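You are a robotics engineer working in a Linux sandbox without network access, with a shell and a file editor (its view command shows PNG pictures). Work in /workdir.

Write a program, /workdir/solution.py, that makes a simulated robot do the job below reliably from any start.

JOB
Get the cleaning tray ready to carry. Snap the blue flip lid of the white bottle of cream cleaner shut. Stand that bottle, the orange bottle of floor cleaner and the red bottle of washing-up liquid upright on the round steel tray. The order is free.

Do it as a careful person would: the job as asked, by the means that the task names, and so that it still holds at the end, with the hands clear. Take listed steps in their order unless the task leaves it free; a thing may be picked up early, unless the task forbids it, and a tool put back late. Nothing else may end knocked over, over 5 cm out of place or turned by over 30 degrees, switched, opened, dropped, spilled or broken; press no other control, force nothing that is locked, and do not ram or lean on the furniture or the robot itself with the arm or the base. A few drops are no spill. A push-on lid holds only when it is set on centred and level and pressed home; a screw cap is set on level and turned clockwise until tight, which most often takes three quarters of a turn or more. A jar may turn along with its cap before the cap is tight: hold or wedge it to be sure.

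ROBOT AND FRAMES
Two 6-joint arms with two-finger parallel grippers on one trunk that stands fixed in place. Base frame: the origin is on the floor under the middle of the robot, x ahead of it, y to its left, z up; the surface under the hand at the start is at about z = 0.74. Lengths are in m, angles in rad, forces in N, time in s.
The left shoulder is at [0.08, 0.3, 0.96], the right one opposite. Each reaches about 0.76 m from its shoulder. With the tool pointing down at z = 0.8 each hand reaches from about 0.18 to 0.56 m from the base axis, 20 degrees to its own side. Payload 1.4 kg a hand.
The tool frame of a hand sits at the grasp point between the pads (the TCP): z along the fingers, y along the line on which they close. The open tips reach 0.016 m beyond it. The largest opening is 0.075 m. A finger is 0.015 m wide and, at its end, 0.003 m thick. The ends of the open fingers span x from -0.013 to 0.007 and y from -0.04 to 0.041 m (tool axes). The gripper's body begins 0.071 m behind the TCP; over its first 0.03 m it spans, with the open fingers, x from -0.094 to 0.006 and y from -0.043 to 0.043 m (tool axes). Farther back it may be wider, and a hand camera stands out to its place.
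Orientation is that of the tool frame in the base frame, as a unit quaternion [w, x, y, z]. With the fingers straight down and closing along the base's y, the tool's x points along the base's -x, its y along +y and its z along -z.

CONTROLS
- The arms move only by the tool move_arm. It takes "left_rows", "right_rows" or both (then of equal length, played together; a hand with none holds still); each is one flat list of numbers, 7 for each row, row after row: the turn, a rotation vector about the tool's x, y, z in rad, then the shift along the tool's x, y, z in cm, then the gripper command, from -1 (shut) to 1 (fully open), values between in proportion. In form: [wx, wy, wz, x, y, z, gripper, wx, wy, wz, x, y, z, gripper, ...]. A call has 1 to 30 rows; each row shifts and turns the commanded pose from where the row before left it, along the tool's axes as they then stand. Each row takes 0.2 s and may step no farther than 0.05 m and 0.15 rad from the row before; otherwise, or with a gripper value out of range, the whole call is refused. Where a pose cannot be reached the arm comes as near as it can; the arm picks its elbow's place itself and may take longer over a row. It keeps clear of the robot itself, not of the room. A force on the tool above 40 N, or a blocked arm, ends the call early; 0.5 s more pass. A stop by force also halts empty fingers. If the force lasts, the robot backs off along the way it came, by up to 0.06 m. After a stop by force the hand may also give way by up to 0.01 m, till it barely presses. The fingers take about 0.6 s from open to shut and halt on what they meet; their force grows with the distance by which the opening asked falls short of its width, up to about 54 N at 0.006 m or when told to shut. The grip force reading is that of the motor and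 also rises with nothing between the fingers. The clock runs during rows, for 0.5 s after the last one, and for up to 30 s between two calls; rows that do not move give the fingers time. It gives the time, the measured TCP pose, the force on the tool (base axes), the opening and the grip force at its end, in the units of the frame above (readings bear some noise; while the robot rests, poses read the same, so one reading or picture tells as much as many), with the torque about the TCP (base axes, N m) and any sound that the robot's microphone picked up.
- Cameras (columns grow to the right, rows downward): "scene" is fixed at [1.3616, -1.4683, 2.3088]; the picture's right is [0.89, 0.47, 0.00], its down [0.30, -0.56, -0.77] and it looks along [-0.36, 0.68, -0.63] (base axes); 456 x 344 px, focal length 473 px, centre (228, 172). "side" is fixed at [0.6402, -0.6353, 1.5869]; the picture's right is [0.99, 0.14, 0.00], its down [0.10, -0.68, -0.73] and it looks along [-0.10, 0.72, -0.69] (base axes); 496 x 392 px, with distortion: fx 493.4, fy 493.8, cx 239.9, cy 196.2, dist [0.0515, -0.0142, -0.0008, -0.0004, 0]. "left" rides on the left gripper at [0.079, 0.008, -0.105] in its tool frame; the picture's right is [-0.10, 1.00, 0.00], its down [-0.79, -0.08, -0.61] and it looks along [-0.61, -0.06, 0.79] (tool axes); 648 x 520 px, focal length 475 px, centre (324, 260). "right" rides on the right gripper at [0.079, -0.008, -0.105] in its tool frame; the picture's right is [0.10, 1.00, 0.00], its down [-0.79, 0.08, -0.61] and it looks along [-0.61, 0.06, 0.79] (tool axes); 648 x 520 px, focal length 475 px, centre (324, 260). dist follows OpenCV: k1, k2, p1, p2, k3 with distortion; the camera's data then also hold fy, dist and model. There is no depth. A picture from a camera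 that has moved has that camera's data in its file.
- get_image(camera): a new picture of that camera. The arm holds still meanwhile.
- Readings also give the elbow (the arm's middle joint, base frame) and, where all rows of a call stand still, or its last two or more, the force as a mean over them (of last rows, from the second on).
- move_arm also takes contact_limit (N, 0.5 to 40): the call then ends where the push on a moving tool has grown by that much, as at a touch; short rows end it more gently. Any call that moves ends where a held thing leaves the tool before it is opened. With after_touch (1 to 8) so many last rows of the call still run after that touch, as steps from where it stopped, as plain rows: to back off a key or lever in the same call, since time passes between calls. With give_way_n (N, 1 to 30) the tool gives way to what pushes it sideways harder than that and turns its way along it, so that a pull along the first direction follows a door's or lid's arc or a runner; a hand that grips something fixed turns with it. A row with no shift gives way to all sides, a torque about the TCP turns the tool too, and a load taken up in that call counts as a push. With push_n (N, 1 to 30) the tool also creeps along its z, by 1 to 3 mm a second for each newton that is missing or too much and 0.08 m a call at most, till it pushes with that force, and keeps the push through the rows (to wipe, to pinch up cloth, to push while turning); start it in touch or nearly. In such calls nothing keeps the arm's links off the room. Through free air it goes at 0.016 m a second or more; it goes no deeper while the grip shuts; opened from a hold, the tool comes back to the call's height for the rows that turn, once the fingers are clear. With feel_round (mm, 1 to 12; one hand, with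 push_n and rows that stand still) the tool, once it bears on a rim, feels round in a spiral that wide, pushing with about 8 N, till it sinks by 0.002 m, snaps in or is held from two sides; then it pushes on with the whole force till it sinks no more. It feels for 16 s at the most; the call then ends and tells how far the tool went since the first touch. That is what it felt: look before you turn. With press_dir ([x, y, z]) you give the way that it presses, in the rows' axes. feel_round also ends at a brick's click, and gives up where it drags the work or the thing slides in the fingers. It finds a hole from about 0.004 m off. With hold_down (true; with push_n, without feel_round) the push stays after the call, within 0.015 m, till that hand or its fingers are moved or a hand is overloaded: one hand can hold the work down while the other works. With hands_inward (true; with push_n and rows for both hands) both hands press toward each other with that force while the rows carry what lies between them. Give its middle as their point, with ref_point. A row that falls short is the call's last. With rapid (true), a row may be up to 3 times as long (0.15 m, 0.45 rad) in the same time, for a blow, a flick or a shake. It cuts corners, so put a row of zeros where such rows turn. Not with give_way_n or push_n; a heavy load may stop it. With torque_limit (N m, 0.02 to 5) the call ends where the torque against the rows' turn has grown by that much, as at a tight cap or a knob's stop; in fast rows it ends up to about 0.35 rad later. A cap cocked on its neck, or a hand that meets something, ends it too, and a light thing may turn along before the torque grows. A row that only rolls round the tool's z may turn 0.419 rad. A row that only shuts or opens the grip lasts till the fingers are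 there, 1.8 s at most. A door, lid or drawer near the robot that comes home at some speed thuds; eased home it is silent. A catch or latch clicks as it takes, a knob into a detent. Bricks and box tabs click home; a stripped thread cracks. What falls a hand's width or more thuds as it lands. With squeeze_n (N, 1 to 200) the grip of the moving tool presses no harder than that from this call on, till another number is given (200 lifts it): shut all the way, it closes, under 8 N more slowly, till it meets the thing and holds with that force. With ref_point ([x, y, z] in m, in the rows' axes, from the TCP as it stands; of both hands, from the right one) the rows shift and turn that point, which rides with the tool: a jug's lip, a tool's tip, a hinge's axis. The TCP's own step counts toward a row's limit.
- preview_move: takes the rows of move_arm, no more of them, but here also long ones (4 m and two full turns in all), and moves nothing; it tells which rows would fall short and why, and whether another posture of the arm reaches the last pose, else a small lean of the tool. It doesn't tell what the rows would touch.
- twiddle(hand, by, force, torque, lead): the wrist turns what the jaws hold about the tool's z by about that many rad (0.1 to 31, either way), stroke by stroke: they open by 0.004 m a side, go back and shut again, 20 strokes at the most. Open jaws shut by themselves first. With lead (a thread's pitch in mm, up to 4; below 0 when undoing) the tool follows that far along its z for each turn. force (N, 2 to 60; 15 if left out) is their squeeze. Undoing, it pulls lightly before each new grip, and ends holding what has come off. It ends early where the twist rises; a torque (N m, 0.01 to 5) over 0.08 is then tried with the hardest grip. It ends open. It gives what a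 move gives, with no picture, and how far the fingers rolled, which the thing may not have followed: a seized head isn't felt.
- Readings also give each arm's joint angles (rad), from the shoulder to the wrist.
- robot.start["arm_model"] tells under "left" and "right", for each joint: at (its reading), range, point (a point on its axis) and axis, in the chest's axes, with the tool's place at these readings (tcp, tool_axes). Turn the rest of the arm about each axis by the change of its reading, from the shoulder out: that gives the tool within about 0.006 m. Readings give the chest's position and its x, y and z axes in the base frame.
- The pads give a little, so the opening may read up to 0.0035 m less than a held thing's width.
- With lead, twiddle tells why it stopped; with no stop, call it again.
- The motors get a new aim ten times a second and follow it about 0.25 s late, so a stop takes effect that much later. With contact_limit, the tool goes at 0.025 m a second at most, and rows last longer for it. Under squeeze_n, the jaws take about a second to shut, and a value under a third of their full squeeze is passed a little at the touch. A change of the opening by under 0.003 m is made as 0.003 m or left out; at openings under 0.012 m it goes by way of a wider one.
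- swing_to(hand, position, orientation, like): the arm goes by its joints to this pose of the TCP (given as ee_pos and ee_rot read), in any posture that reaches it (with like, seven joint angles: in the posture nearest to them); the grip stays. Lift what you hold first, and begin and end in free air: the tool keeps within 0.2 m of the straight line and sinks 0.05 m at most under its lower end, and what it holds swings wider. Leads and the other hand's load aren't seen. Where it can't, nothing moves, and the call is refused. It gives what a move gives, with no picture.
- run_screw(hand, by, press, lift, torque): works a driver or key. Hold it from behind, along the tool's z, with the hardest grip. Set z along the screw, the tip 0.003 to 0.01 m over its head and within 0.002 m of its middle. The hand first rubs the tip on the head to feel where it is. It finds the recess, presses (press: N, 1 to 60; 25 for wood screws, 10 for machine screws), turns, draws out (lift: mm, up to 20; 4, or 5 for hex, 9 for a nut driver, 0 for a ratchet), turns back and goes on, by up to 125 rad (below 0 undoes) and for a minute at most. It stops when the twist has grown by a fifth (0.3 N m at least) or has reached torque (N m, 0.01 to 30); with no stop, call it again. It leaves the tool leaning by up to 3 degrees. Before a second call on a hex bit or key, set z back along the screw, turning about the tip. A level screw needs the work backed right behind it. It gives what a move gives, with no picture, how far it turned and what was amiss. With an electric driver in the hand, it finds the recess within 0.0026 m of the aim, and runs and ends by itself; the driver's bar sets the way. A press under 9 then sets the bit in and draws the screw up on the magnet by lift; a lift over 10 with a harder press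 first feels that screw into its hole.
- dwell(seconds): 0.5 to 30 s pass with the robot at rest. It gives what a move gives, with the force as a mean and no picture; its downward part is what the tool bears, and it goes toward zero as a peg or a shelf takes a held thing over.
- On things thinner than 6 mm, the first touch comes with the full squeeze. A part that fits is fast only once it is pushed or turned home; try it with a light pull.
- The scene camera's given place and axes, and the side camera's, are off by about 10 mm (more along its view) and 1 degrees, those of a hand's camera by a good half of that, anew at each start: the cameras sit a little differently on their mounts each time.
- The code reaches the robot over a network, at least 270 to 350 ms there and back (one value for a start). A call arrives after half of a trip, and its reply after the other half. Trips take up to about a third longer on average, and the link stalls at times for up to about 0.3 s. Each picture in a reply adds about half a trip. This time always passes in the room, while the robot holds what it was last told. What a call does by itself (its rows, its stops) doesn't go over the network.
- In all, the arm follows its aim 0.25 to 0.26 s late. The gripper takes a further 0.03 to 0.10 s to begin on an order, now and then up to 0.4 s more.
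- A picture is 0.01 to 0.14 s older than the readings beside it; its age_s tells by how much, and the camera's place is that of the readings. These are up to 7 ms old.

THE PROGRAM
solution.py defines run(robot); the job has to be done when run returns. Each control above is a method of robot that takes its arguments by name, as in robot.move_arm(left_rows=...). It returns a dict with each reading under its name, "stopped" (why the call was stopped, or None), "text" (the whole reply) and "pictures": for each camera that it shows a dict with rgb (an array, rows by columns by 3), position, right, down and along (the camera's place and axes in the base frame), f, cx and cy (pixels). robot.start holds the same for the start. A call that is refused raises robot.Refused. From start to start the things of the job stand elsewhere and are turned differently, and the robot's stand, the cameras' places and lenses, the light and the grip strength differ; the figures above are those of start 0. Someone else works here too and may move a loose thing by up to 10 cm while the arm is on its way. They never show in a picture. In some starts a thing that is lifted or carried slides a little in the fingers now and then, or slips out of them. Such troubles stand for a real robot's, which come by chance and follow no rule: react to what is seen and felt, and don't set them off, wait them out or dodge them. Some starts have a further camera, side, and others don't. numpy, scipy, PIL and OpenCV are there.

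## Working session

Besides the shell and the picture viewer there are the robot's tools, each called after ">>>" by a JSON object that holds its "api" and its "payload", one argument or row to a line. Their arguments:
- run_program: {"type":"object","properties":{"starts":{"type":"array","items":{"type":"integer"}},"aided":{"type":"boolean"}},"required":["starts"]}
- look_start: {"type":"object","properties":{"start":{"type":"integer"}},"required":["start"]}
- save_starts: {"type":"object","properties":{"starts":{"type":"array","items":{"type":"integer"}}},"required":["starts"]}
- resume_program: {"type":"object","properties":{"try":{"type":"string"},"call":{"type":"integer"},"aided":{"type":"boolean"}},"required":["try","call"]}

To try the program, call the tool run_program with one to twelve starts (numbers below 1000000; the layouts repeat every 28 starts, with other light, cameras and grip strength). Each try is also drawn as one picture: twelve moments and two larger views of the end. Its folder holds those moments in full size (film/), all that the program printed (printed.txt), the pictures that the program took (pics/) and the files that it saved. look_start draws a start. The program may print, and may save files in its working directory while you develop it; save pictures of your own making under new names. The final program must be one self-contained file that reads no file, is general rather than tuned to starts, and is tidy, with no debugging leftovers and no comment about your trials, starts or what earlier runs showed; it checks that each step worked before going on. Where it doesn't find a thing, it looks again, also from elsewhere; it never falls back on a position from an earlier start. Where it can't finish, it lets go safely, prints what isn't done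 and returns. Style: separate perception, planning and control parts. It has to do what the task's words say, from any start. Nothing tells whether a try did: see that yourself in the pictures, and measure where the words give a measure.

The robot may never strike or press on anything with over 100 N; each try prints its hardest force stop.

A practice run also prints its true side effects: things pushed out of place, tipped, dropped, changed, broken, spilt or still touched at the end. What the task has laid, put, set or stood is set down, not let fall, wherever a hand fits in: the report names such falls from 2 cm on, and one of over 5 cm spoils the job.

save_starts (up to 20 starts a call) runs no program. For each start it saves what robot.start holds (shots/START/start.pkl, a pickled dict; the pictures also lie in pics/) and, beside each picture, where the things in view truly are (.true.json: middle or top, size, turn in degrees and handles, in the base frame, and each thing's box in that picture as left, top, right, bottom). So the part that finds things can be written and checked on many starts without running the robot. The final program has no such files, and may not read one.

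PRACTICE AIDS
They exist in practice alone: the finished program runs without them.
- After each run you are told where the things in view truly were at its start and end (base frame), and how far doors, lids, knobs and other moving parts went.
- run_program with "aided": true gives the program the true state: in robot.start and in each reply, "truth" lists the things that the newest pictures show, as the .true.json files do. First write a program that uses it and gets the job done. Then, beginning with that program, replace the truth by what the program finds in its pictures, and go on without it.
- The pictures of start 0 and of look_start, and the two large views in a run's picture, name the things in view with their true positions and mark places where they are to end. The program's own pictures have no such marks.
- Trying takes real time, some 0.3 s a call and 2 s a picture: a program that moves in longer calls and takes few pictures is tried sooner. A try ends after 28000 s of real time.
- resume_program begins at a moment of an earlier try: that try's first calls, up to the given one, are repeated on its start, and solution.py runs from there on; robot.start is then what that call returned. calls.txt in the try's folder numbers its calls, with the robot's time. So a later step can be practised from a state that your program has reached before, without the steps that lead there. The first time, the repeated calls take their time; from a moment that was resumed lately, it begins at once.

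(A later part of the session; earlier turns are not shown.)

```bash
cd /workdir && sed -n 261,500p src/e_*.py
```

```text
def resting_worry(move, poses, worktop):
    """The worry about standing a bottle on the bare table."""
    return (move.place_worry + worry(worktop.inset(move.goal.origin) + 0.015, 0.03)
            + worry(radial_span(move.name, move.goal, poses["tray"])[0] - TRAY_RADIUS - 0.01, 0.04)
            + worry(gap_to_shelf(move.footprint), 0.06) + 0.2 * length(move.goal.origin - poses[move.name].origin)
            + sum(move.crowding(other, poses[other], 0.06) for other in BOTTLES if other != move.name))


def plan_relay(name, poses, worktop, failures, next_step):
    """A transfer to a spot on the table from where the next step, given as a worry about the poses, is easy."""
    def transfer(genes):
        x, y, pick_swivel, place_swivel, pitch, side = np.moveaxis(genes, -1, 0)
        foot = np.stack([x, y, TABLE + 0 * x], -1)
        pick, place = bearing(base_of(side), poses[name].origin) + pick_swivel, bearing(base_of(side), foot) + place_swivel
        return Transfer(name, poses, side, Pose.standing(foot, poses[name].yaw + place - pick, poses[name].lid), pick, place, pitch)

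    def cost(genes):
        move = transfer(genes)
        return (move.taking_worry + resting_worry(move, poses, worktop) + next_step({**poses, name: move.goal})
                + distrust(failures, move.side, move.pick) + distrust(failures, move.side, move.place))

    genes, least = evolve(cost, np.r_[worktop.low, -1.2, -1.2, 0, -1], np.r_[worktop.high, 1.2, 1.2, STEEPEST_GRIP, 1], 120, 100)
    return transfer(genes), least


def plan_rest(name, hand, stance, poses, worktop):
    """A transfer that takes a held bottle to the nearest free spot on the table."""
    def transfer(genes):
        x, y, place = np.moveaxis(genes, -1, 0)
        goal = Pose.standing(np.stack([x, y, TABLE + 0 * x], -1), poses[name].yaw + place - stance[3], poses[name].lid)
        return Transfer(name, poses, SIDE[hand], goal, stance[3], place, stance[4])

    return transfer(evolve(lambda genes: resting_worry(transfer(genes), poses, worktop),
                           np.r_[worktop.low, -2], np.r_[worktop.high, 2], 80, 50)[0])


# ======================================================================================
# Planning: standing a fallen bottle up
# ======================================================================================

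OVER_FALLEN = 0.06    # the height from which a hand comes down on a lying bottle
SWIVEL_SHARE = 7 / 12   # so far up, the bottle's weight swivels it between the pads; from there the hand turns with it


@dataclass(frozen=True)
class Raising:
    """A lying bottle is taken by its cap, drawn along a little and raised about the edge of its foot."""
    side: float
    facing: float   # over 0 where the fingers point toward the foot
    pull: float
    veer: float     # how far the cap is swung round the foot on the way up
    first_pitch: float
    last_pitch: float

    def arc(self, name, pose, count=13):
        """The places of the bottle's foot on its way up, and the hand's stances."""
        shares = np.linspace(0, 1, count).reshape(-1, *np.ones(np.ndim(self.pull), int))
        early, angle = ramp(shares, 0, SWIVEL_SHARE), np.pi / 2 * shares
        lying, half = azimuth_of(pose.axes[:, 2]), pose.origin[2] - TABLE
        azimuth = lying + self.veer * early
        edge = pose.origin - half * UP + (self.pull * early)[..., None] * heading(lying)
        feet = edge + half * mix(UP, -heading(azimuth), angle)
        caps = feet + BOTTLES[name].grip_height * mix(heading(azimuth), UP, angle)
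        rigid = self.last_pitch - np.sign(self.facing) * np.pi / 2 * (1 - np.maximum(shares, SWIVEL_SHARE))
        pitch = self.first_pitch + (rigid - self.first_pitch) * early
        return feet, stance_at(caps, wrap(lying + np.pi * (self.facing > 0)) + self.veer * early, pitch)

    def goal(self, name, pose):
        upright = turn(np.pi / 2 * np.cross(pose.axes[:, 2], UP)) @ pose.axes
        return Pose.standing(self.arc(name, pose, 2)[0][-1], azimuth_of(upright[:, 0]) + self.veer, pose.lid)


def plan_raising(name, poses, failures):
    bottle, pose, tray = BOTTLES[name], poses[name], poses["tray"]

    def cost(genes):
        raising = Raising(*genes.T)
        (feet, stances), goal = raising.arc(name, pose), raising.goal(name, pose)
        body = np.stack([feet + share * (stances[..., :3] - feet) for share in (0.15, 0.6)], -2)[2:], bottle.half_length
        stances = np.concatenate([stances, backed_off(stances[:1], up=OVER_FALLEN)])
        (centres, radii), own = reach_out(base_of(raising.side), stances, bottle.grip_width + OPEN_TO_TAKE, bottle.weight / 2)
        ground = TABLE + TRAY_HEIGHT * (length((centres - tray.origin)[..., :2]) < TRAY_RADIUS + radii)
        total = (own.max(0) + worry((centres[..., 2] - radii - ground).min((0, -1)), 0.009)
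                 + worry(gap_to_bottle(name, pose, (centres[0, :, FINGER_SPHERES:], radii[FINGER_SPHERES:])), 0.015)
                 + worry(radial_span(name, goal, tray)[0] - TRAY_RADIUS - 0.005, 0.03)
                 + raising.pull + 0.3 * raising.veer ** 2 + 0.2 * (raising.last_pitch - 0.6) ** 2
                 + distrust(failures, raising.side, stances[0]))
        return total + sum(worry(gap_to_bottle(other, poses[other], spheres).min(0), 0.02)
                           for other in BOTTLES if other != name for spheres in ((centres, radii), body))

    genes, least = evolve(cost, np.array([-1, -1, 0, -0.9, 0.5, 0]), np.array([1, 1, 0.15, 0.9, 1.6, 1.2]), 120, 60)
    if least > 2:
        raise Trouble(f"no hand can stand the {bottle.title} up")
    return Raising(*genes)


# ======================================================================================
# Planning: the lid
# ======================================================================================

FINGERTIP = np.array([FINGER_UNDERSIDE, 0, TIP_REACH])
HARDEST_PRESS = 32.0


def on_lid(angle):
    """The fingertip's place, in the bottle's frame, that holds the lid at an angle."""
    return LID_PIVOT + turn([-angle, 0, 0]) @ [0, -0.029, LID_TOP - LID_PIVOT[2] + 0.002]


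def behind_lid(angle, back=0.018, up=0.0):
    return on_lid(angle) + turn([-min(angle, np.pi / 2), 0, 0]) @ [0, 0, back] + up * UP


def lid_stroke(angle):
    """Fingertip places, with the lid's angle at each. The steps are short, since a quick push tips the bottle."""
    return ([(behind_lid(angle, back), angle) for back in (0.0135, 0.009, 0.0045)]
            + [(on_lid(a), a) for a in np.linspace(angle, LID_CATCH, int((angle - LID_CATCH) / 0.13) + 2)])


def fingertip_stance(point, azimuth, pitch):
    return stance_at(point - Pose.of_stance(stance_at(0 * point, azimuth, pitch)).place(FINGERTIP), azimuth, pitch)


def pressing_worry(poses, failures, side, swivel, pitch):
    """The worry about folding the lid over with a fingertip and pressing it home."""
    bottle, base = poses["white"], base_of(side)
    azimuth = bearing(base, bottle.origin) + swivel
    along_stroke = -dot(heading(azimuth), bottle.axes[..., 1])
    total = (worry(along_stroke + 0.35, 0.7) + 0.1 * swivel ** 2 + 0.5 * (pitch - 0.85) ** 2
             + distrust(failures, side, fingertip_stance(bottle.place(on_lid(0)), azimuth, pitch)))
    for point, load in ((behind_lid(bottle.lid, up=0.035), 0), (behind_lid(bottle.lid), 0), (on_lid(0), -HARDEST_PRESS)):
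        spheres, own = reach_out(base, fingertip_stance(bottle.place(point), azimuth, pitch), 0.0, load)
        total = total + own + sum(worry(gap_to_bottle(other, poses[other], spheres), 0.025) for other in ("orange", "red"))
    return total


def plan_press(poses, failures):
    """The hand, azimuth and pitch for shutting the lid, and the worry about it."""
    (side, swivel, pitch), least = evolve(lambda genes: pressing_worry(poses, failures, *genes.T),
                                          np.array([-1, -1.3, 0.2]), np.array([1, 1.3, 1.2]), 80, 30)
    return hand_of(side), bearing(base_of(side), poses["white"].origin) + swivel, pitch, least


# ======================================================================================
# Planning: ways through the air
# ======================================================================================

LOW_CARRY, HIGH_CARRY = 0.022, 0.066   # the foot's height over the table, away from the tray and over its rim
LOOKOUT_RADIUS, LOOKOUT_HEIGHT, LOOKOUT_PITCH = 0.27, 1.09, np.radians(72)


def lookout(hand, azimuth):
    """A stance high over the table from which the hand's camera looks out over it."""
    return stance_at(BASE[hand] * [1, 1, 0] + LOOKOUT_RADIUS * heading(azimuth) + LOOKOUT_HEIGHT * UP, azimuth, LOOKOUT_PITCH)


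def plan_lookout(hand, targets, busy):
    """The lookout that faces the targets best and leaves room for the other arm's stances."""
    spheres = reach_out(BASE[OTHER[hand]], np.array(busy), FULL_GAP)[0]
    wanted = np.mean(bearing(BASE[hand], np.array(targets)))
    return min((lookout(hand, azimuth) for azimuth in np.radians(np.arange(-70, 71, 5))),
               key=lambda stance: abs(stance[3] - wanted) + 50 * worry(gap_to_idle_arm(stance, hand, spheres).min(), 0.07))


class Way:
    """The search for a clear way between two stances, with or without a bottle in the hand."""

    HELD_DETOUR = (-0.3, -0.3, 0, -0.7, 0), (0.3, 0.3, 0.12, 0.7, 0)
    FREE_DETOUR = (-0.25, -0.25, -0.25, -0.8, -0.6), (0.25, 0.25, 0.25, 0.8, 0.6)

    def __init__(self, hand, gap, poses, idle, worktop, held=None):
        self.hand, self.gap, self.poses, self.idle, self.worktop, self.held = hand, gap, poses, idle, worktop, held

    def plan(self, start, goal):
        """The stances to hop through."""
        self.start, self.goal = start, goal
        low, high = (np.tile(bound, 2) for bound in (self.HELD_DETOUR if self.held else self.FREE_DETOUR))
        genes = np.zeros(10)
        for size in (32, 80, 200):
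            genes = evolve(self._cost, low, high, size, 24 + size // 5, [genes])[0]
            stances = self._stances(genes, 40)
            steps, clearance, strain = self._survey(stances)
            if (clearance.min() > min(0.02, clearance[0], clearance[-1]) - 0.004
                    and strain.max() < max(strain[0], strain[-1]) + 0.2 and not (self.held and genes[2::5].max() > 0.015)):
                break
        if clearance.min() < min(0.004, clearance[0] - 0.003) or strain.max() > max(1.5, strain[0] + 0.5):
            raise Trouble(f"no clear way for the {self.hand} hand")
        longest = np.clip(1.5 * clearance[1:], 0.03, 0.05 if self.held else 0.13)
        chosen = []
        for leg, effort in enumerate(np.cumsum((steps / longest).reshape(3, -1), 1)):
            marks = np.linspace(0, effort[-1], int(np.ceil(effort[-1])) + 1)[1:]
            chosen += list(40 * leg + 1 + np.searchsorted(effort, marks - 1e-9))
        return stances[chosen]

    def _carried(self, stances):
        pose = self.poses[self.held]
        return Pose.standing(stances[..., :3] - BOTTLES[self.held].grip_height * UP, pose.yaw + stances[..., 3] - self.start[3])

    def _stances(self, genes, count):
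        """Points along three legs whose two corners the genes shift off the straight line."""
        shares = np.linspace(0, 3, 3 * count + 1)[:, None]
        corners = np.maximum(1 - np.abs(shares - [1, 2]), 0) @ genes.reshape(*genes.shape[:-1], 2, 5)
        stances = self.start + shares / 3 * (self.goal - self.start) + corners
        if self.held:
            nearest, farthest = radial_span(self.held, self._carried(stances), self.poses["tray"])
            over_rim = np.minimum(ramp(nearest - TRAY_RADIUS, 0.055, 0.02), ramp(farthest - FLOOR_RADIUS, -0.002, 0.03))
            lift = LOW_CARRY + (HIGH_CARRY - LOW_CARRY) * over_rim + corners[..., 2]
            stances[..., 2] = TABLE + lift + BOTTLES[self.held].grip_height
        return stances

    def _survey(self, stances):
        """Along a way: the lengths of its steps, its clearance, and the worry about the arm's reach."""
        spheres, strain = reach_out(BASE[self.hand], stances, self.gap, BOTTLES[self.held].weight if self.held else 0)
        bodies = [spheres] + ([footprint(self.held, self._carried(stances))] if self.held else [])
        gaps = [gap_to_bottle(name, self.poses[name], body) for name in BOTTLES if name != self.held for body in bodies]
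        gaps += [gap_to_idle_arm(self.idle, OTHER[self.hand], spheres), gap_to_shelf(bodies[-1]),
                 (spheres[0][..., 2] - spheres[1]).min(-1) - TABLE - TRAY_HEIGHT]
        return length(np.diff(spheres[0], axis=-3)).max(-1), np.min(gaps, 0), strain

    def _cost(self, genes):
        stances = self._stances(genes, 12)
        steps, clearance, strain = self._survey(stances)
        price = 1 + 8 * strain + 8 * worry(clearance, 0.05) + 40 * worry(clearance, 0.015)
        if self.held:
            height = stances[..., 2] - TABLE - LOW_CARRY - BOTTLES[self.held].grip_height
            price = price + 30 * height + 60 * genes[:, 2::5].max(1, keepdims=True) + 3 * worry(self.worktop.inset(stances) + 0.05, 0.05)
        return (steps * (price[..., 1:] + price[..., :-1]) / 2).sum(-1)
```

```bash
cd /workdir && cat src/f_*.py; cat dev/tail.py
```

```text
# ======================================================================================
# Control
# ======================================================================================

FULL_SQUEEZE = 200.0


@dataclass(frozen=True)
class Hold:
    name: str
    grip: Pose     # of the bottle, in the tool frame
    pitch: float   # of the tool while the bottle is upright


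class Arm:
    """Moves one arm in short swings, commanded ahead by what load and friction take."""

    FRICTION = np.radians([0.22, 0.48, 0.41, 0.45, 0.27, 0.27])
    WIDEST_SWING = 0.4

    def __init__(self, robot, hand):
        self.robot, self.hand, self.base = robot, hand, BASE[hand]
        self.error = Pose(np.zeros(3), np.eye(3))   # from the tool as it is read to the tool as it was seen
        self.bias, self.force, self.force_at = np.zeros(6), np.zeros(3), np.zeros(3)
        self.hold, self.squeeze, self.miss, self.heard_click = None, FULL_SQUEEZE, 0.0, False
        self.read(robot.start)
        self.stance = self.reached = self.pose.stance

    def read(self, reply):
        angles, mirror = reply[f"{self.hand}_joint angles"], -SIDE[self.hand]
        self.joints = np.array([mirror * angles[0], angles[1], angles[3], angles[4],
                                mirror * (np.pi / 2 - angles[5]), mirror * angles[6]])
        self.gap = reply[f"{self.hand}_finger_gap"]
        self.heard_click |= "heard: click" in reply.get("text", "")

    @property
    def has_dropped(self):
        return self.hold is not None and self.gap < 0.012

    @property
    def pose(self):
        return forward(self.base, self.joints)[0] @ self.error

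    def seen_at(self, pose):
        self.error = forward(self.base, self.joints)[0].inverse() @ pose

    def _swing(self, command, splits=2):
        tool, q, mirror = forward(self.base, command)[0], command, -SIDE[self.hand]
        like = np.array([mirror * q[0], q[1], 0, q[2], q[3], np.pi / 2 - mirror * q[4], mirror * q[5]])
        try:
            reply = self.robot.swing_to(hand=self.hand, position=tool.origin.tolist(), like=like.tolist(),
                                        orientation=np.roll(Rotation.from_matrix(tool.axes).as_quat(), 1).tolist())
        except self.robot.Refused as refusal:
            if not splits:
                raise Trouble(f"the {self.hand} arm refused a move: {refusal}") from None
            self._swing((self.joints + command) / 2, splits - 1)
            return self._swing(command, splits - 1)
        self.read(reply)
        if self.hold is None and splits and "left the tool" in str(reply["stopped"]):   # late news of a slip
            return self._swing(command, splits - 1)
        if reply["stopped"] or self.has_dropped:
            self.stance, self.bias = self.pose.stance, np.zeros(6)
            raise Slip() if self.has_dropped else Trouble(f"the {self.hand} arm met with resistance")

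    def hop(self, stance, free=True):
        """Swings to a stance. In free air, what it misses by goes into the next command."""
        joints = inverse(self.base, Pose.of_stance(stance) @ self.error.inverse())[0].clip(JOINT_LOW, JOINT_HIGH)
        start, count = self.joints, int(np.abs(joints - self.joints).max() / self.WIDEST_SWING) + 1
        for aim in np.linspace(start, joints, count + 1)[1:]:
            lead = lead_for(self.base, aim, self.force, self.force_at)
            friction = (self.FRICTION + 0.05 * np.abs(lead)) * np.tanh((aim - self.joints) / 0.003) * free
            ahead = aim + lead + friction
            self._swing((ahead + self.bias).clip(JOINT_LOW, JOINT_HIGH))
        if free:
            self.bias = (self.bias + 0.5 * (joints - self.joints)).clip(JOINT_LOW - ahead, JOINT_HIGH - ahead).clip(-0.08, 0.08)
        self.stance = self.reached = stance
        self.miss = length(forward(self.base, joints)[0].origin - forward(self.base, self.joints)[0].origin)

    def glide(self, stance, step=0.025):
        """Goes straight to a stance."""
        for between in np.linspace(self.stance, stance, int(length((stance - self.stance)[:3]) / step) + 2)[1:]:
            self.hop(between)

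    def settle(self, stance):
        self.glide(stance)
        for _ in range(2):
            if self.miss > 0.002:
                self.hop(stance)

    def load(self, force, at=(0.0, 0.0, 0.0)):
        """Stays in its stance and changes the force that it exerts at a point of the tool, bit by bit."""
        self.force_at = np.asarray(at)
        for self.force in np.linspace(self.force, force, int(np.ceil(length(force - self.force) / 3.01)) + 1)[1:]:
            self.hop(self.stance, free=False)

    def set_fingers(self, gap, squeeze=FULL_SQUEEZE):
        command = 2 * min(gap / FULL_GAP, 1.0) - 1
        limit = {"squeeze_n": squeeze} if squeeze != self.squeeze else {}
        self.read(self.robot.move_arm(**{f"{self.hand}_rows": [0, 0, 0, 0, 0, 0, command] * 2}, **limit))
        self.squeeze = squeeze

    def release(self):
        self.set_fingers(self.gap + OPEN_TO_LEAVE)
        self.hold = None
        self.relax()

    def relax(self):
        """Forgets any load, and takes the place that the hand has come to as its stance."""
        self.bias, self.force, self.force_at = np.zeros(6), np.zeros(3), np.zeros(3)
        self.stance = self.pose.stance


# ---------------------------------------------------------------- development log (not part of the final program)
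import pickle, time, traceback, builtins
_LOG = open('log.txt', 'w')
def print(*a):
    builtins.print(*a, file=_LOG, flush=True)
    if str(a[0])[:1] not in ' #': builtins.print(*a)
np.set_printoptions(precision=3, suppress=True, linewidth=200)
_NAMES = {'cream cleaner': 'white', 'cleaner bottle': 'orange', 'washing-up liquid': 'red', 'round tray': 'tray', 'cream cleaner flip lid': 'lid'}
class _Spy:
    def __init__(s, robot): s.r = robot; s.start = robot.start; s.Refused = robot.Refused; s.n = 0; s.truth = {}; s.t = 0; s.pics = []; s.last = None
    def __getattr__(s, k):
        f = getattr(s.r, k)
        def call(**kw):
            s.n += 1
            try: r = f(**kw)
            except s.Refused as e: print(f'   #{s.n} refused', e); raise
            s.t = r.get('time_s', s.t)
            if k == 'get_image':
                s.pics.append((kw['camera'], r['pictures'][kw['camera']]))
                s.truth.update({_NAMES[x['name']]: x for x in r.get('truth', []) if x['name'] in _NAMES})
            else:
                s.last = r
                ex = [x for x in r['text'].split('\n') if x and not any(w in x for w in ('_ee_', '_ft_', 'finger_gap', 'gripper_force', 'joint angles', '_elbow', 'chest', 'time_s', 'joints allow', 'mean force', 'stops so far', 'pictures'))]
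                if ex: print(f'   #{s.n} !!', ex)
            return r
        return call
def _wrap(cls, name, show=lambda *a: ''):
    f = getattr(cls, name)
    def g(self, *a, **k):
        print(f'#{SPY.n} t={SPY.t:.0f} {name}', show(self, *a)); return f(self, *a, **k)
    setattr(cls, name, g)
def _mv(m): return f"{m.name} {hand_of(m.side)} pick {m.pick} place {m.place} worry {m.taking_worry:.2f} {m.place_worry:.2f}"
_wrap(Job, 'transfer', lambda s, m: _mv(m)); _wrap(Job, 'put'); _wrap(Job, 'put_away'); _wrap(Job, 'withdraw'); _wrap(Job, 'shut_lid'); _wrap(Job, 'relay'); _wrap(Job, 'survey')
_wrap(Arm, 'load', lambda s, f, at=0: f'{length(s.force):.0f}->{length(f):.0f} gap {s.gap} off {(s.pose.origin - s.stance[:3]) * 1000} F {SPY.last[s.hand + "_ft_force"]}')
def _logged(name):
    f = globals()[name]
    def g(*a, **k):
        t = time.time(); r = f(*a, **k); print('  ', name, [x if isinstance(x, (str, bool, np.bool_)) else round(float(x), 2) for x in r if np.isscalar(x)], f'{time.time() - t:.0f}s'); return r
    globals()[name] = g
for _n in ('plan_deliveries', 'plan_press', 'plan_relay'): _logged(_n)
_look = Job.look
def _row(job):
    B = job.belief; row = ''
    for n, p in B.poses.items():
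        row += f' | {n[0]} s{B.support.get(n, 0):.2f}/{B.sight.get(n, 0)}'
        t = SPY.truth.get(n)
        if t:
            mid = p.place([0, 0, {'white': .1027, 'orange': .124, 'red': .1125, 'tray': .023}[n]]); e = (mid - t['centre']) * 1000
            row += f" {e[0]:.0f},{e[1]:.0f},{e[2]:.0f}" + (f" y{np.degrees(wrap(p.yaw - np.radians(t['yaw']), np.pi)):.0f}" + (f" t{np.degrees(p.tilt):.0f}/{t['tilt']:.0f}" if t['tilt'] > 1 or p.tilt > .03 else '') if n != 'tray' else '')
        else: row += f" {p.origin[0]:.3f},{p.origin[1]:.3f},{p.origin[2]:.3f} y{np.degrees(p.yaw):.0f} t{np.degrees(p.tilt):.0f}"
        if n == 'white': row += f" L{np.degrees(p.lid):.0f}" + (f"/{SPY.truth['lid']['now']:.0f}" if 'lid' in SPY.truth else '')
    return row
def _state(B): return dict(vars(B), poses={n: (p.origin, p.axes, p.lid) for n, p in B.poses.items()}, errors=B.errors.copy(), covariance=B.covariance.copy(), mounts=dict(B.mounts))
def look(self, *cams):
    SPY.truth = {}; t = time.process_time()
    r = _look(self, *cams)
    busy = [a for a in self.arms.values() if a.stance[2] < 1.08]
    print(f"  #{SPY.n} look {''.join(c[0] if c != 'side' else 'd' for c in cams)}{_row(self)}", *(f'| off {((a.pose.origin - a.stance[:3]) * 1000).round().astype(int)} h{self.belief.support.get(a.hand, 0):.2f}' + (f" tip {(self.poses['white'].inverse().place(a.pose.place(FINGERTIP)) * 1000).round(1)}" if a.force[2] < 0 else '') for a in busy), r or '', f'{time.process_time() - t:.1f}s')
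    return r
Job.look = look
def _record(name):
    f = getattr(Belief, name)
    def g(self, views, *a):
        rec = dict(kind=name, n=SPY.n, belief=_state(self), args=a, truth=dict(SPY.truth), views=[(v.camera, dict(p, rgb=cv2.imencode('.jpg', np.asarray(p['rgb']), [1, 97])[1]), {h: (s.joints, s.gap) for h, s in v.arms.items()}) for v, (c, p) in zip(views, SPY.pics[-len(views):])])
        LOOKS.append(rec); r = f(self, views, *a); rec['after'] = _state(self); SPY.pics = []; return r
    setattr(Belief, name, g)
_record('follow'); _record('discover')
LOOKS = []; SWINGS = []
_sw = Arm._swing
def _swing(self, command, *a):
    q0 = self.joints
    try: return _sw(self, command, *a)
    finally: SWINGS.append(dict(n=SPY.n, hand=self.hand, q0=q0, cmd=command, q=self.joints, F=SPY.last[self.hand + '_ft_force'], force=self.force, bias=self.bias, stop=SPY.last['stopped'], gap=self.gap))
Arm._swing = _swing
_run = run
def run(robot):
    global SPY
    SPY = _Spy(robot)
    try: _run(SPY)
    except Exception: print('CRASH', traceback.format_exc()); raise
    finally: pickle.dump(LOOKS, open('looks.pkl', 'wb')); pickle.dump(SWINGS, open('swings.pkl', 'wb')); print('calls', SPY.n, 'cpu', round(time.process_time()))
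```

```bash
cd /workdir && cat src/g_*.py
```

```text
# ======================================================================================
# The job
# ======================================================================================

SURVEY = (("right", -25), ("left", -45), ("left", -10), ("left", 25), ("left", 60), ("right", 10), ("right", 45))
SURVEY_SHIFTS = 0, -15, 15
SEARCH_AREA = (0.05, -0.7), (1.0, 0.9)
MOST_STEPS, MOST_SURVEYS, MOST_RECOVERIES = 24, 6, 3


class Job:
    def __init__(self, robot):
        self.robot = robot
        self.arms = {hand: Arm(robot, hand) for hand in HANDS}
        self.fixed = tuple(camera for camera in robot.start["pictures"] if camera not in HANDS)
        self.belief = Belief(self.fixed)
        self.worktop, self.lid_shut, self.surveys, self.presses = None, False, 0, 0
        self.slots, self.relays = {}, dict.fromkeys(BOTTLES, 0)
        self.attempt, self.failures = None, []   # a hand with the stance that it aims at; those that went wrong

    @property
    def poses(self):
        return self.belief.poses

    # -- seeing

    def photograph(self, *cameras):
        reply = self.robot.dwell(seconds=0.5)
        for arm in self.arms.values():
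            arm.read(reply)
        states = {hand: ArmState(arm.joints, arm.gap) for hand, arm in self.arms.items()}
        return [View(camera, self.robot.get_image(camera=camera)["pictures"][camera], states) for camera in cameras]

    def look(self, *cameras):
        """Brings the belief and the hands' errors up to date. Gives the things that are not where they were."""
        views = self.photograph(*cameras)
        holder = next((arm for arm in self.arms.values() if arm.hold), None)
        if holder and holder.has_dropped:
            raise Slip()
        held = holder.hold.name if holder else None
        if holder:
            self.belief.put(held, holder.pose @ holder.hold.grip, IN_HAND)
        before = self.belief.copy()
        self.belief.follow(views, held)
        for view in views:
            if view.camera in HANDS:
                self.arms[view.camera].seen_at(self.belief.tool_pose(view))
        if holder:
            holder.seen_at(self.poses[held] @ holder.hold.grip.inverse())
        return [name for name in THINGS if name != held and self.belief.has_moved(name, before)]

    def check(self, *cameras):
        """Looks, and breaks the step off if the table is no longer as planned for."""
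        moved = self.look(*cameras)
        if moved:
            raise Trouble(f"not where it was: {', '.join(moved)}")

    def survey(self):
        """Looks over the table from both hands' lookouts, from other ones each time, and seeks what is not known."""
        views, shift = [], SURVEY_SHIFTS[self.surveys % len(SURVEY_SHIFTS)]
        self.surveys += 1
        for hand in HANDS:
            self.arms[hand].set_fingers(FULL_GAP)
        for hand, degrees in SURVEY:
            self.arms[hand].hop(lookout(hand, np.radians(degrees + shift)))
            views += self.photograph(hand, *(self.fixed if degrees == 60 else ()))
        for hand in HANDS:
            mount = find_mount([view for view in views if view.camera == hand])
            if mount is not None:
                self.belief.mounts[hand] = mount
        self.belief.discover(views, None if self.worktop else SEARCH_AREA)
        if self.belief.lost:
            raise Trouble(f"not found: {', '.join(sorted(self.belief.lost))}")
        self.worktop = self.worktop or Worktop(self.poses)

    # -- moving about

    def rise(self, arm):
        """Lifts a hand straight up from where it starts, pointing down as steeply as its wrist allows."""
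        for height in np.linspace(arm.stance[2], 1.07, 6)[1:]:
            stances = stance_at(np.r_[arm.stance[:2], height], arm.stance[3], np.radians(np.arange(90, 30, -2)))
            joints = inverse(arm.base, Pose.of_stance(stances))[0]
            arm.hop(stances[np.argmax(np.all((joints > JOINT_LOW + 0.03) & (joints < JOINT_HIGH - 0.03), 1))])

    def way(self, arm, goal):
        return Way(arm.hand, arm.gap, self.poses, self.arms[OTHER[arm.hand]].stance, self.worktop,
                   arm.hold and arm.hold.name).plan(arm.stance, goal)

    def over_tray_wall(self, arm):
        return arm.hold and ground_under(arm.hold.name, arm.pose @ arm.hold.grip, self.poses["tray"]) is None

    def travel(self, arm, goal):
        """Goes among the things, and keeps looking whether they are still where they were."""
        stances = self.way(arm, goal)
        for remaining, stance in zip(range(len(stances))[::-1], stances):
            arm.hop(stance)
            if remaining % 3 == 2 and not self.over_tray_wall(arm):
                self.check(*self.fixed, *HANDS)

    def make_room(self, arm, stances):
        """Turns the other arm out of the way of these stances, and its camera toward them."""
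        idle = self.arms[OTHER[arm.hand]]
        idle.hop(plan_lookout(idle.hand, [stances[-1][:3]], [arm.stance, *stances]))

    def withdraw(self, arm):
        goal = plan_lookout(arm.hand, [pose.origin for pose in self.poses.values()], [self.arms[OTHER[arm.hand]].stance])
        for stance in self.way(arm, goal):
            arm.hop(stance)

    # -- handling bottles

    def grasp(self, arm, name, stance, rise=0.015, squeeze=FULL_SQUEEZE):
        """Closes the fingers on a bottle's cap. The stance is a function, so that it follows what is seen."""
        bottle = BOTTLES[name]
        arm.set_fingers(bottle.grip_width + OPEN_TO_TAKE)
        self.travel(arm, backed_off(stance(), up=rise))
        self.check(*self.fixed, arm.hand)
        arm.hop(backed_off(stance(), 0.03, rise - 0.01))
        for _ in range(3):
            arm.settle(stance())
            self.check(*self.fixed, arm.hand)
            if length(arm.pose.origin - stance()[:3]) < 0.003:
                break
        arm.set_fingers(0.0, squeeze)
        if abs(arm.gap - bottle.grip_width) > 0.006:
            arm.set_fingers(bottle.grip_width + OPEN_TO_TAKE)
            raise Trouble(f"the fingers did not close on the {bottle.title}'s cap")

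    def take(self, arm, move):
        bottle, planned = BOTTLES[move.name], self.poses[move.name]

        def stance():
            pose = self.poses[move.name]
            return grip_stance(move.name, pose, move.pick[3] + wrap(pose.yaw - planned.yaw), move.pick[4])

        self.grasp(arm, move.name, stance)
        pose = self.poses[move.name]
        upright = Pose.standing(stance()[:3] - bottle.grip_height * UP, pose.yaw, pose.lid)
        arm.hold = Hold(move.name, Pose.of_stance(stance()).inverse() @ upright, move.pick[4])
        arm.load(bottle.weight * UP)
        arm.glide(raised(arm.stance, LOW_CARRY), 0.012)
        self.check(*self.fixed, *HANDS)

    def put(self, arm, move, tray):
        """Carries the held bottle to its goal, which keeps its place relative to the tray, and lets go."""
        def stance():
            return move.place + np.r_[(self.poses["tray"].origin - tray.origin)[:2], 0, 0, 0]

        self.travel(arm, stance())
        self.check(*self.fixed, *HANDS)
        for _ in range(3):
            arm.settle(raised(stance(), 0.012))
            self.check(*self.fixed, *HANDS)
            pose = self.poses[move.name]
            if length((pose.origin - stance()[:3])[:2]) < 0.003 and pose.tilt < 0.025:
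                break
        arm.glide(raised(stance(), 0.002), 0.006)
        arm.hop(raised(stance(), -0.004))
        self.let_go(arm, move.goal.origin[2])

    def let_go(self, arm, ground):
        """Hands the bottle's weight over to the ground, opens and draws back."""
        arm.load(np.zeros(3))
        name, pose = arm.hold.name, arm.pose @ arm.hold.grip
        arm.release()
        self.belief.put(name, Pose.standing(np.r_[pose.origin[:2], ground], pose.yaw, pose.lid), SET_DOWN)
        arm.glide(backed_off(arm.stance, 0.015, 0.045))

    def put_away(self, arm):
        """Stands the held bottle where it has come down already, or else on the nearest free spot of the table."""
        self.look(*self.fixed, *HANDS)
        name, tray = arm.hold.name, self.poses["tray"]
        pose = self.poses[name]
        ground = ground_under(name, pose, tray)
        if ground is not None and pose.origin[2] < ground + 0.005 and pose.tilt < 0.08:
            arm.relax()
            return self.let_go(arm, ground)
        arm.load(BOTTLES[name].weight * UP)
        arm.stance = np.r_[arm.stance[:4], arm.hold.pitch]
        self.put(arm, plan_rest(name, arm.hand, arm.stance, self.poses, self.worktop), tray)

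    def transfer(self, move):
        arm, tray = self.arms[hand_of(move.side)], self.poses["tray"]
        self.attempt = arm.hand, move.pick
        self.make_room(arm, [move.pick, move.place])
        self.take(arm, move)
        self.attempt = arm.hand, move.place
        self.put(arm, move, tray)
        self.withdraw(arm)

    def relay(self, name, next_step):
        self.relays[name] += 1
        move, cost = plan_relay(name, self.poses, self.worktop, self.failures, next_step)
        if move.taking_worry > 2:
            raise Trouble(f"no hand can take the {BOTTLES[name].title}")
        self.transfer(move)

    def deliver_next(self, waiting):
        self.slots, name, relayed, cost = plan_deliveries(self.poses, waiting, self.relays, self.failures, self.slots)
        if relayed:
            self.relay(name, lambda poses: delivery(name, poses, self.slots[name]).taking_worry)
        else:
            self.transfer(delivery(name, self.poses, self.slots[name]))

    def stand_up(self, name):
        """Raises a fallen bottle, gripped so lightly that its cap can swivel between the pads."""
        bottle, raising = BOTTLES[name], plan_raising(name, self.poses, self.failures)
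        arm = self.arms[hand_of(raising.side)]

        def arc():
            return raising.arc(name, self.poses[name])[1]

        self.attempt = arm.hand, arc()[0]
        self.make_room(arm, arc())
        self.grasp(arm, name, lambda: arc()[0], OVER_FALLEN, 2.4 * bottle.weight)
        lying, *rising, upright = arc()
        arm.hold = Hold(name, Pose.of_stance(upright).inverse() @ raising.goal(name, self.poses[name]), upright[4])
        try:
            arm.load(0.45 * bottle.weight * UP)
            for stance in (*rising, upright):
                arm.hop(stance)
        except Trouble:
            if not arm.has_dropped:
                arm.glide(lying)
            arm.release()
            raise
        arm.set_fingers(0.0)
        self.put_away(arm)
        self.withdraw(arm)

    # -- the lid

    def see_lid(self, arm, expected):
        self.poses["white"] = replace(self.poses["white"], lid=min(self.poses["white"].lid, expected))
        self.belief.loosen("white", LID_MOVED)
        self.check(*self.fixed, arm.hand)

    def fold_lid(self, arm, stance):
        """Pushes the lid over as far as its catch. Goes back the same way if the bottle leans or the lid stays behind."""
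        bottle, stroke = self.poses["white"], lid_stroke(self.poses["white"].lid)
        for step, (point, angle) in enumerate(stroke):
            arm.hop(stance(bottle.place(point)))
            if step % 5 == 0 and step or step == len(stroke) - 1:
                self.see_lid(arm, angle)
                if self.poses["white"].tilt > 0.045 or self.poses["white"].lid > angle + 0.4:
                    for earlier, _ in stroke[step - 1::-1]:
                        arm.hop(stance(bottle.place(earlier)))
                    raise Trouble("the lid did not give way")

    def press_lid(self, arm):
        """Presses ever harder till the catch clicks. The lid is slippery, so the fingertip is watched and steered."""
        aim, steer, unloaded = arm.stance, np.zeros(3), (self.belief.copy(), arm.error)
        for force in np.arange(2.0, HARDEST_PRESS + 1, 3.0):
            arm.stance = aim + np.r_[steer, 0, 0]
            arm.load(-force * UP, FINGERTIP)
            if not arm.heard_click:
                self.belief.loosen(arm.hand, 0.5 * HAND_BENT)
                self.look(*self.fixed, arm.hand)
            slide = (arm.pose.place(FINGERTIP) - self.poses["white"].place(on_lid(0))) * [1, 1, 0]
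            if arm.heard_click or length(slide) > 0.008 or self.poses["white"].tilt > 0.035 or self.belief.lost:
                break
            steer = steer - 0.6 * slide
            steer *= 0.009 / max(length(steer), 0.009)
        arm.stance = aim
        arm.load(np.zeros(3), FINGERTIP)
        self.belief, arm.error = unloaded
        arm.relax()
        arm.glide(backed_off(arm.stance, 0.01, 0.03), 0.012)
        self.see_lid(arm, 0.0 if arm.heard_click else LID_CATCH)
        self.lid_shut = self.poses["white"].lid < (0.1 if arm.heard_click else 0.015)

    def shut_lid(self):
        hand, azimuth, pitch, cost = plan_press(self.poses, self.failures)
        if cost + 0.35 * self.presses > 0.6 + self.relays["white"]:
            return self.relay("white", lambda poses: np.minimum(*(pressing_worry(poses, (), side, 0.0, 0.75) for side in (-1, 1))))
        arm, angle = self.arms[hand], self.poses["white"].lid

        def stance(point):
            return fingertip_stance(point, azimuth, pitch)

        above = stance(self.poses["white"].place(behind_lid(angle, up=0.035)))
        self.attempt = hand, stance(self.poses["white"].place(on_lid(0)))
        self.make_room(arm, [above])
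        arm.set_fingers(0.0)
        self.travel(arm, above)
        self.check(*self.fixed, hand)
        arm.settle(stance(self.poses["white"].place(behind_lid(angle))))
        self.check(*self.fixed, hand)
        arm.heard_click, self.presses = False, self.presses + 1
        self.fold_lid(arm, stance)
        self.press_lid(arm)
        if not self.lid_shut:
            raise Trouble("the lid did not snap shut")
        self.withdraw(arm)

    # -- the whole

    def waiting(self):
        tray = self.poses["tray"]
        return [name for name in BOTTLES if name in self.belief.lost or self.poses[name].tilt > UPRIGHT
                or ground_under(name, self.poses[name], tray) != TABLE + FLOOR_HEIGHT]

    def fallen(self):
        return [name for name in BOTTLES if self.poses[name].tilt > FALLEN]

    def undone(self):
        todo = [] if self.lid_shut else ["the cream cleaner's lid is not shut"]
        if self.worktop is None:
            return todo + ["the bottles and the tray were not all found"]
        return todo + [f"the {BOTTLES[name].title} does not stand on the tray" for name in self.waiting()]

    def recover(self):
        """Puts down what is held, and brings both hands up and away from the things."""
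        for arm in self.arms.values():
            if arm.has_dropped:
                pose, name = Pose.of_stance(arm.reached) @ arm.hold.grip, arm.hold.name
                self.belief.put(name, Pose.standing(np.r_[pose.origin[:2], TABLE], pose.yaw, pose.lid), DROPPED)
                arm.hold = None
            elif arm.hold:
                self.put_away(arm)
            if arm.stance[2] > LOOKOUT_HEIGHT - 0.005 and not arm.force.any():
                continue
            if self.worktop is None:
                self.rise(arm)
            else:
                arm.relax()
                arm.glide(backed_off(arm.stance, 0.015, 0.03))
                self.look(*self.fixed, *HANDS)
                self.withdraw(arm)

    def step(self):
        """Does the next thing that is to be done. Tells whether there was any."""
        self.recover()
        if self.worktop is not None:
            self.look(*self.fixed, *HANDS)
            self.lid_shut &= self.poses["white"].lid < LID_NEARLY_SHUT
        if self.worktop is None or self.belief.lost:
            if self.surveys == MOST_SURVEYS:
                return False
            self.survey()
        elif self.fallen():
            self.stand_up(self.fallen()[0])
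        elif not self.lid_shut:
            self.shut_lid()
        elif self.waiting():
            self.deliver_next(self.waiting())
        else:
            return False
        return True

    def try_to(self, action):
        """Runs an action and notes what goes wrong in it. Tells whether anything is left to do."""
        self.attempt = None
        try:
            return action()
        except Trouble as trouble:
            print(f"Trouble: {trouble}.")
            if self.attempt and not isinstance(trouble, Slip):
                self.failures.append(self.attempt)
            return True

    def do(self):
        for action, tries in ((self.step, MOST_STEPS), (self.recover, MOST_RECOVERIES)):
            for _ in range(tries):
                if not self.try_to(action):
                    break
        print(f"Not done: {'; '.join(self.undone())}." if self.undone() else "Done.")


def run(robot):
    Job(robot).do()
```

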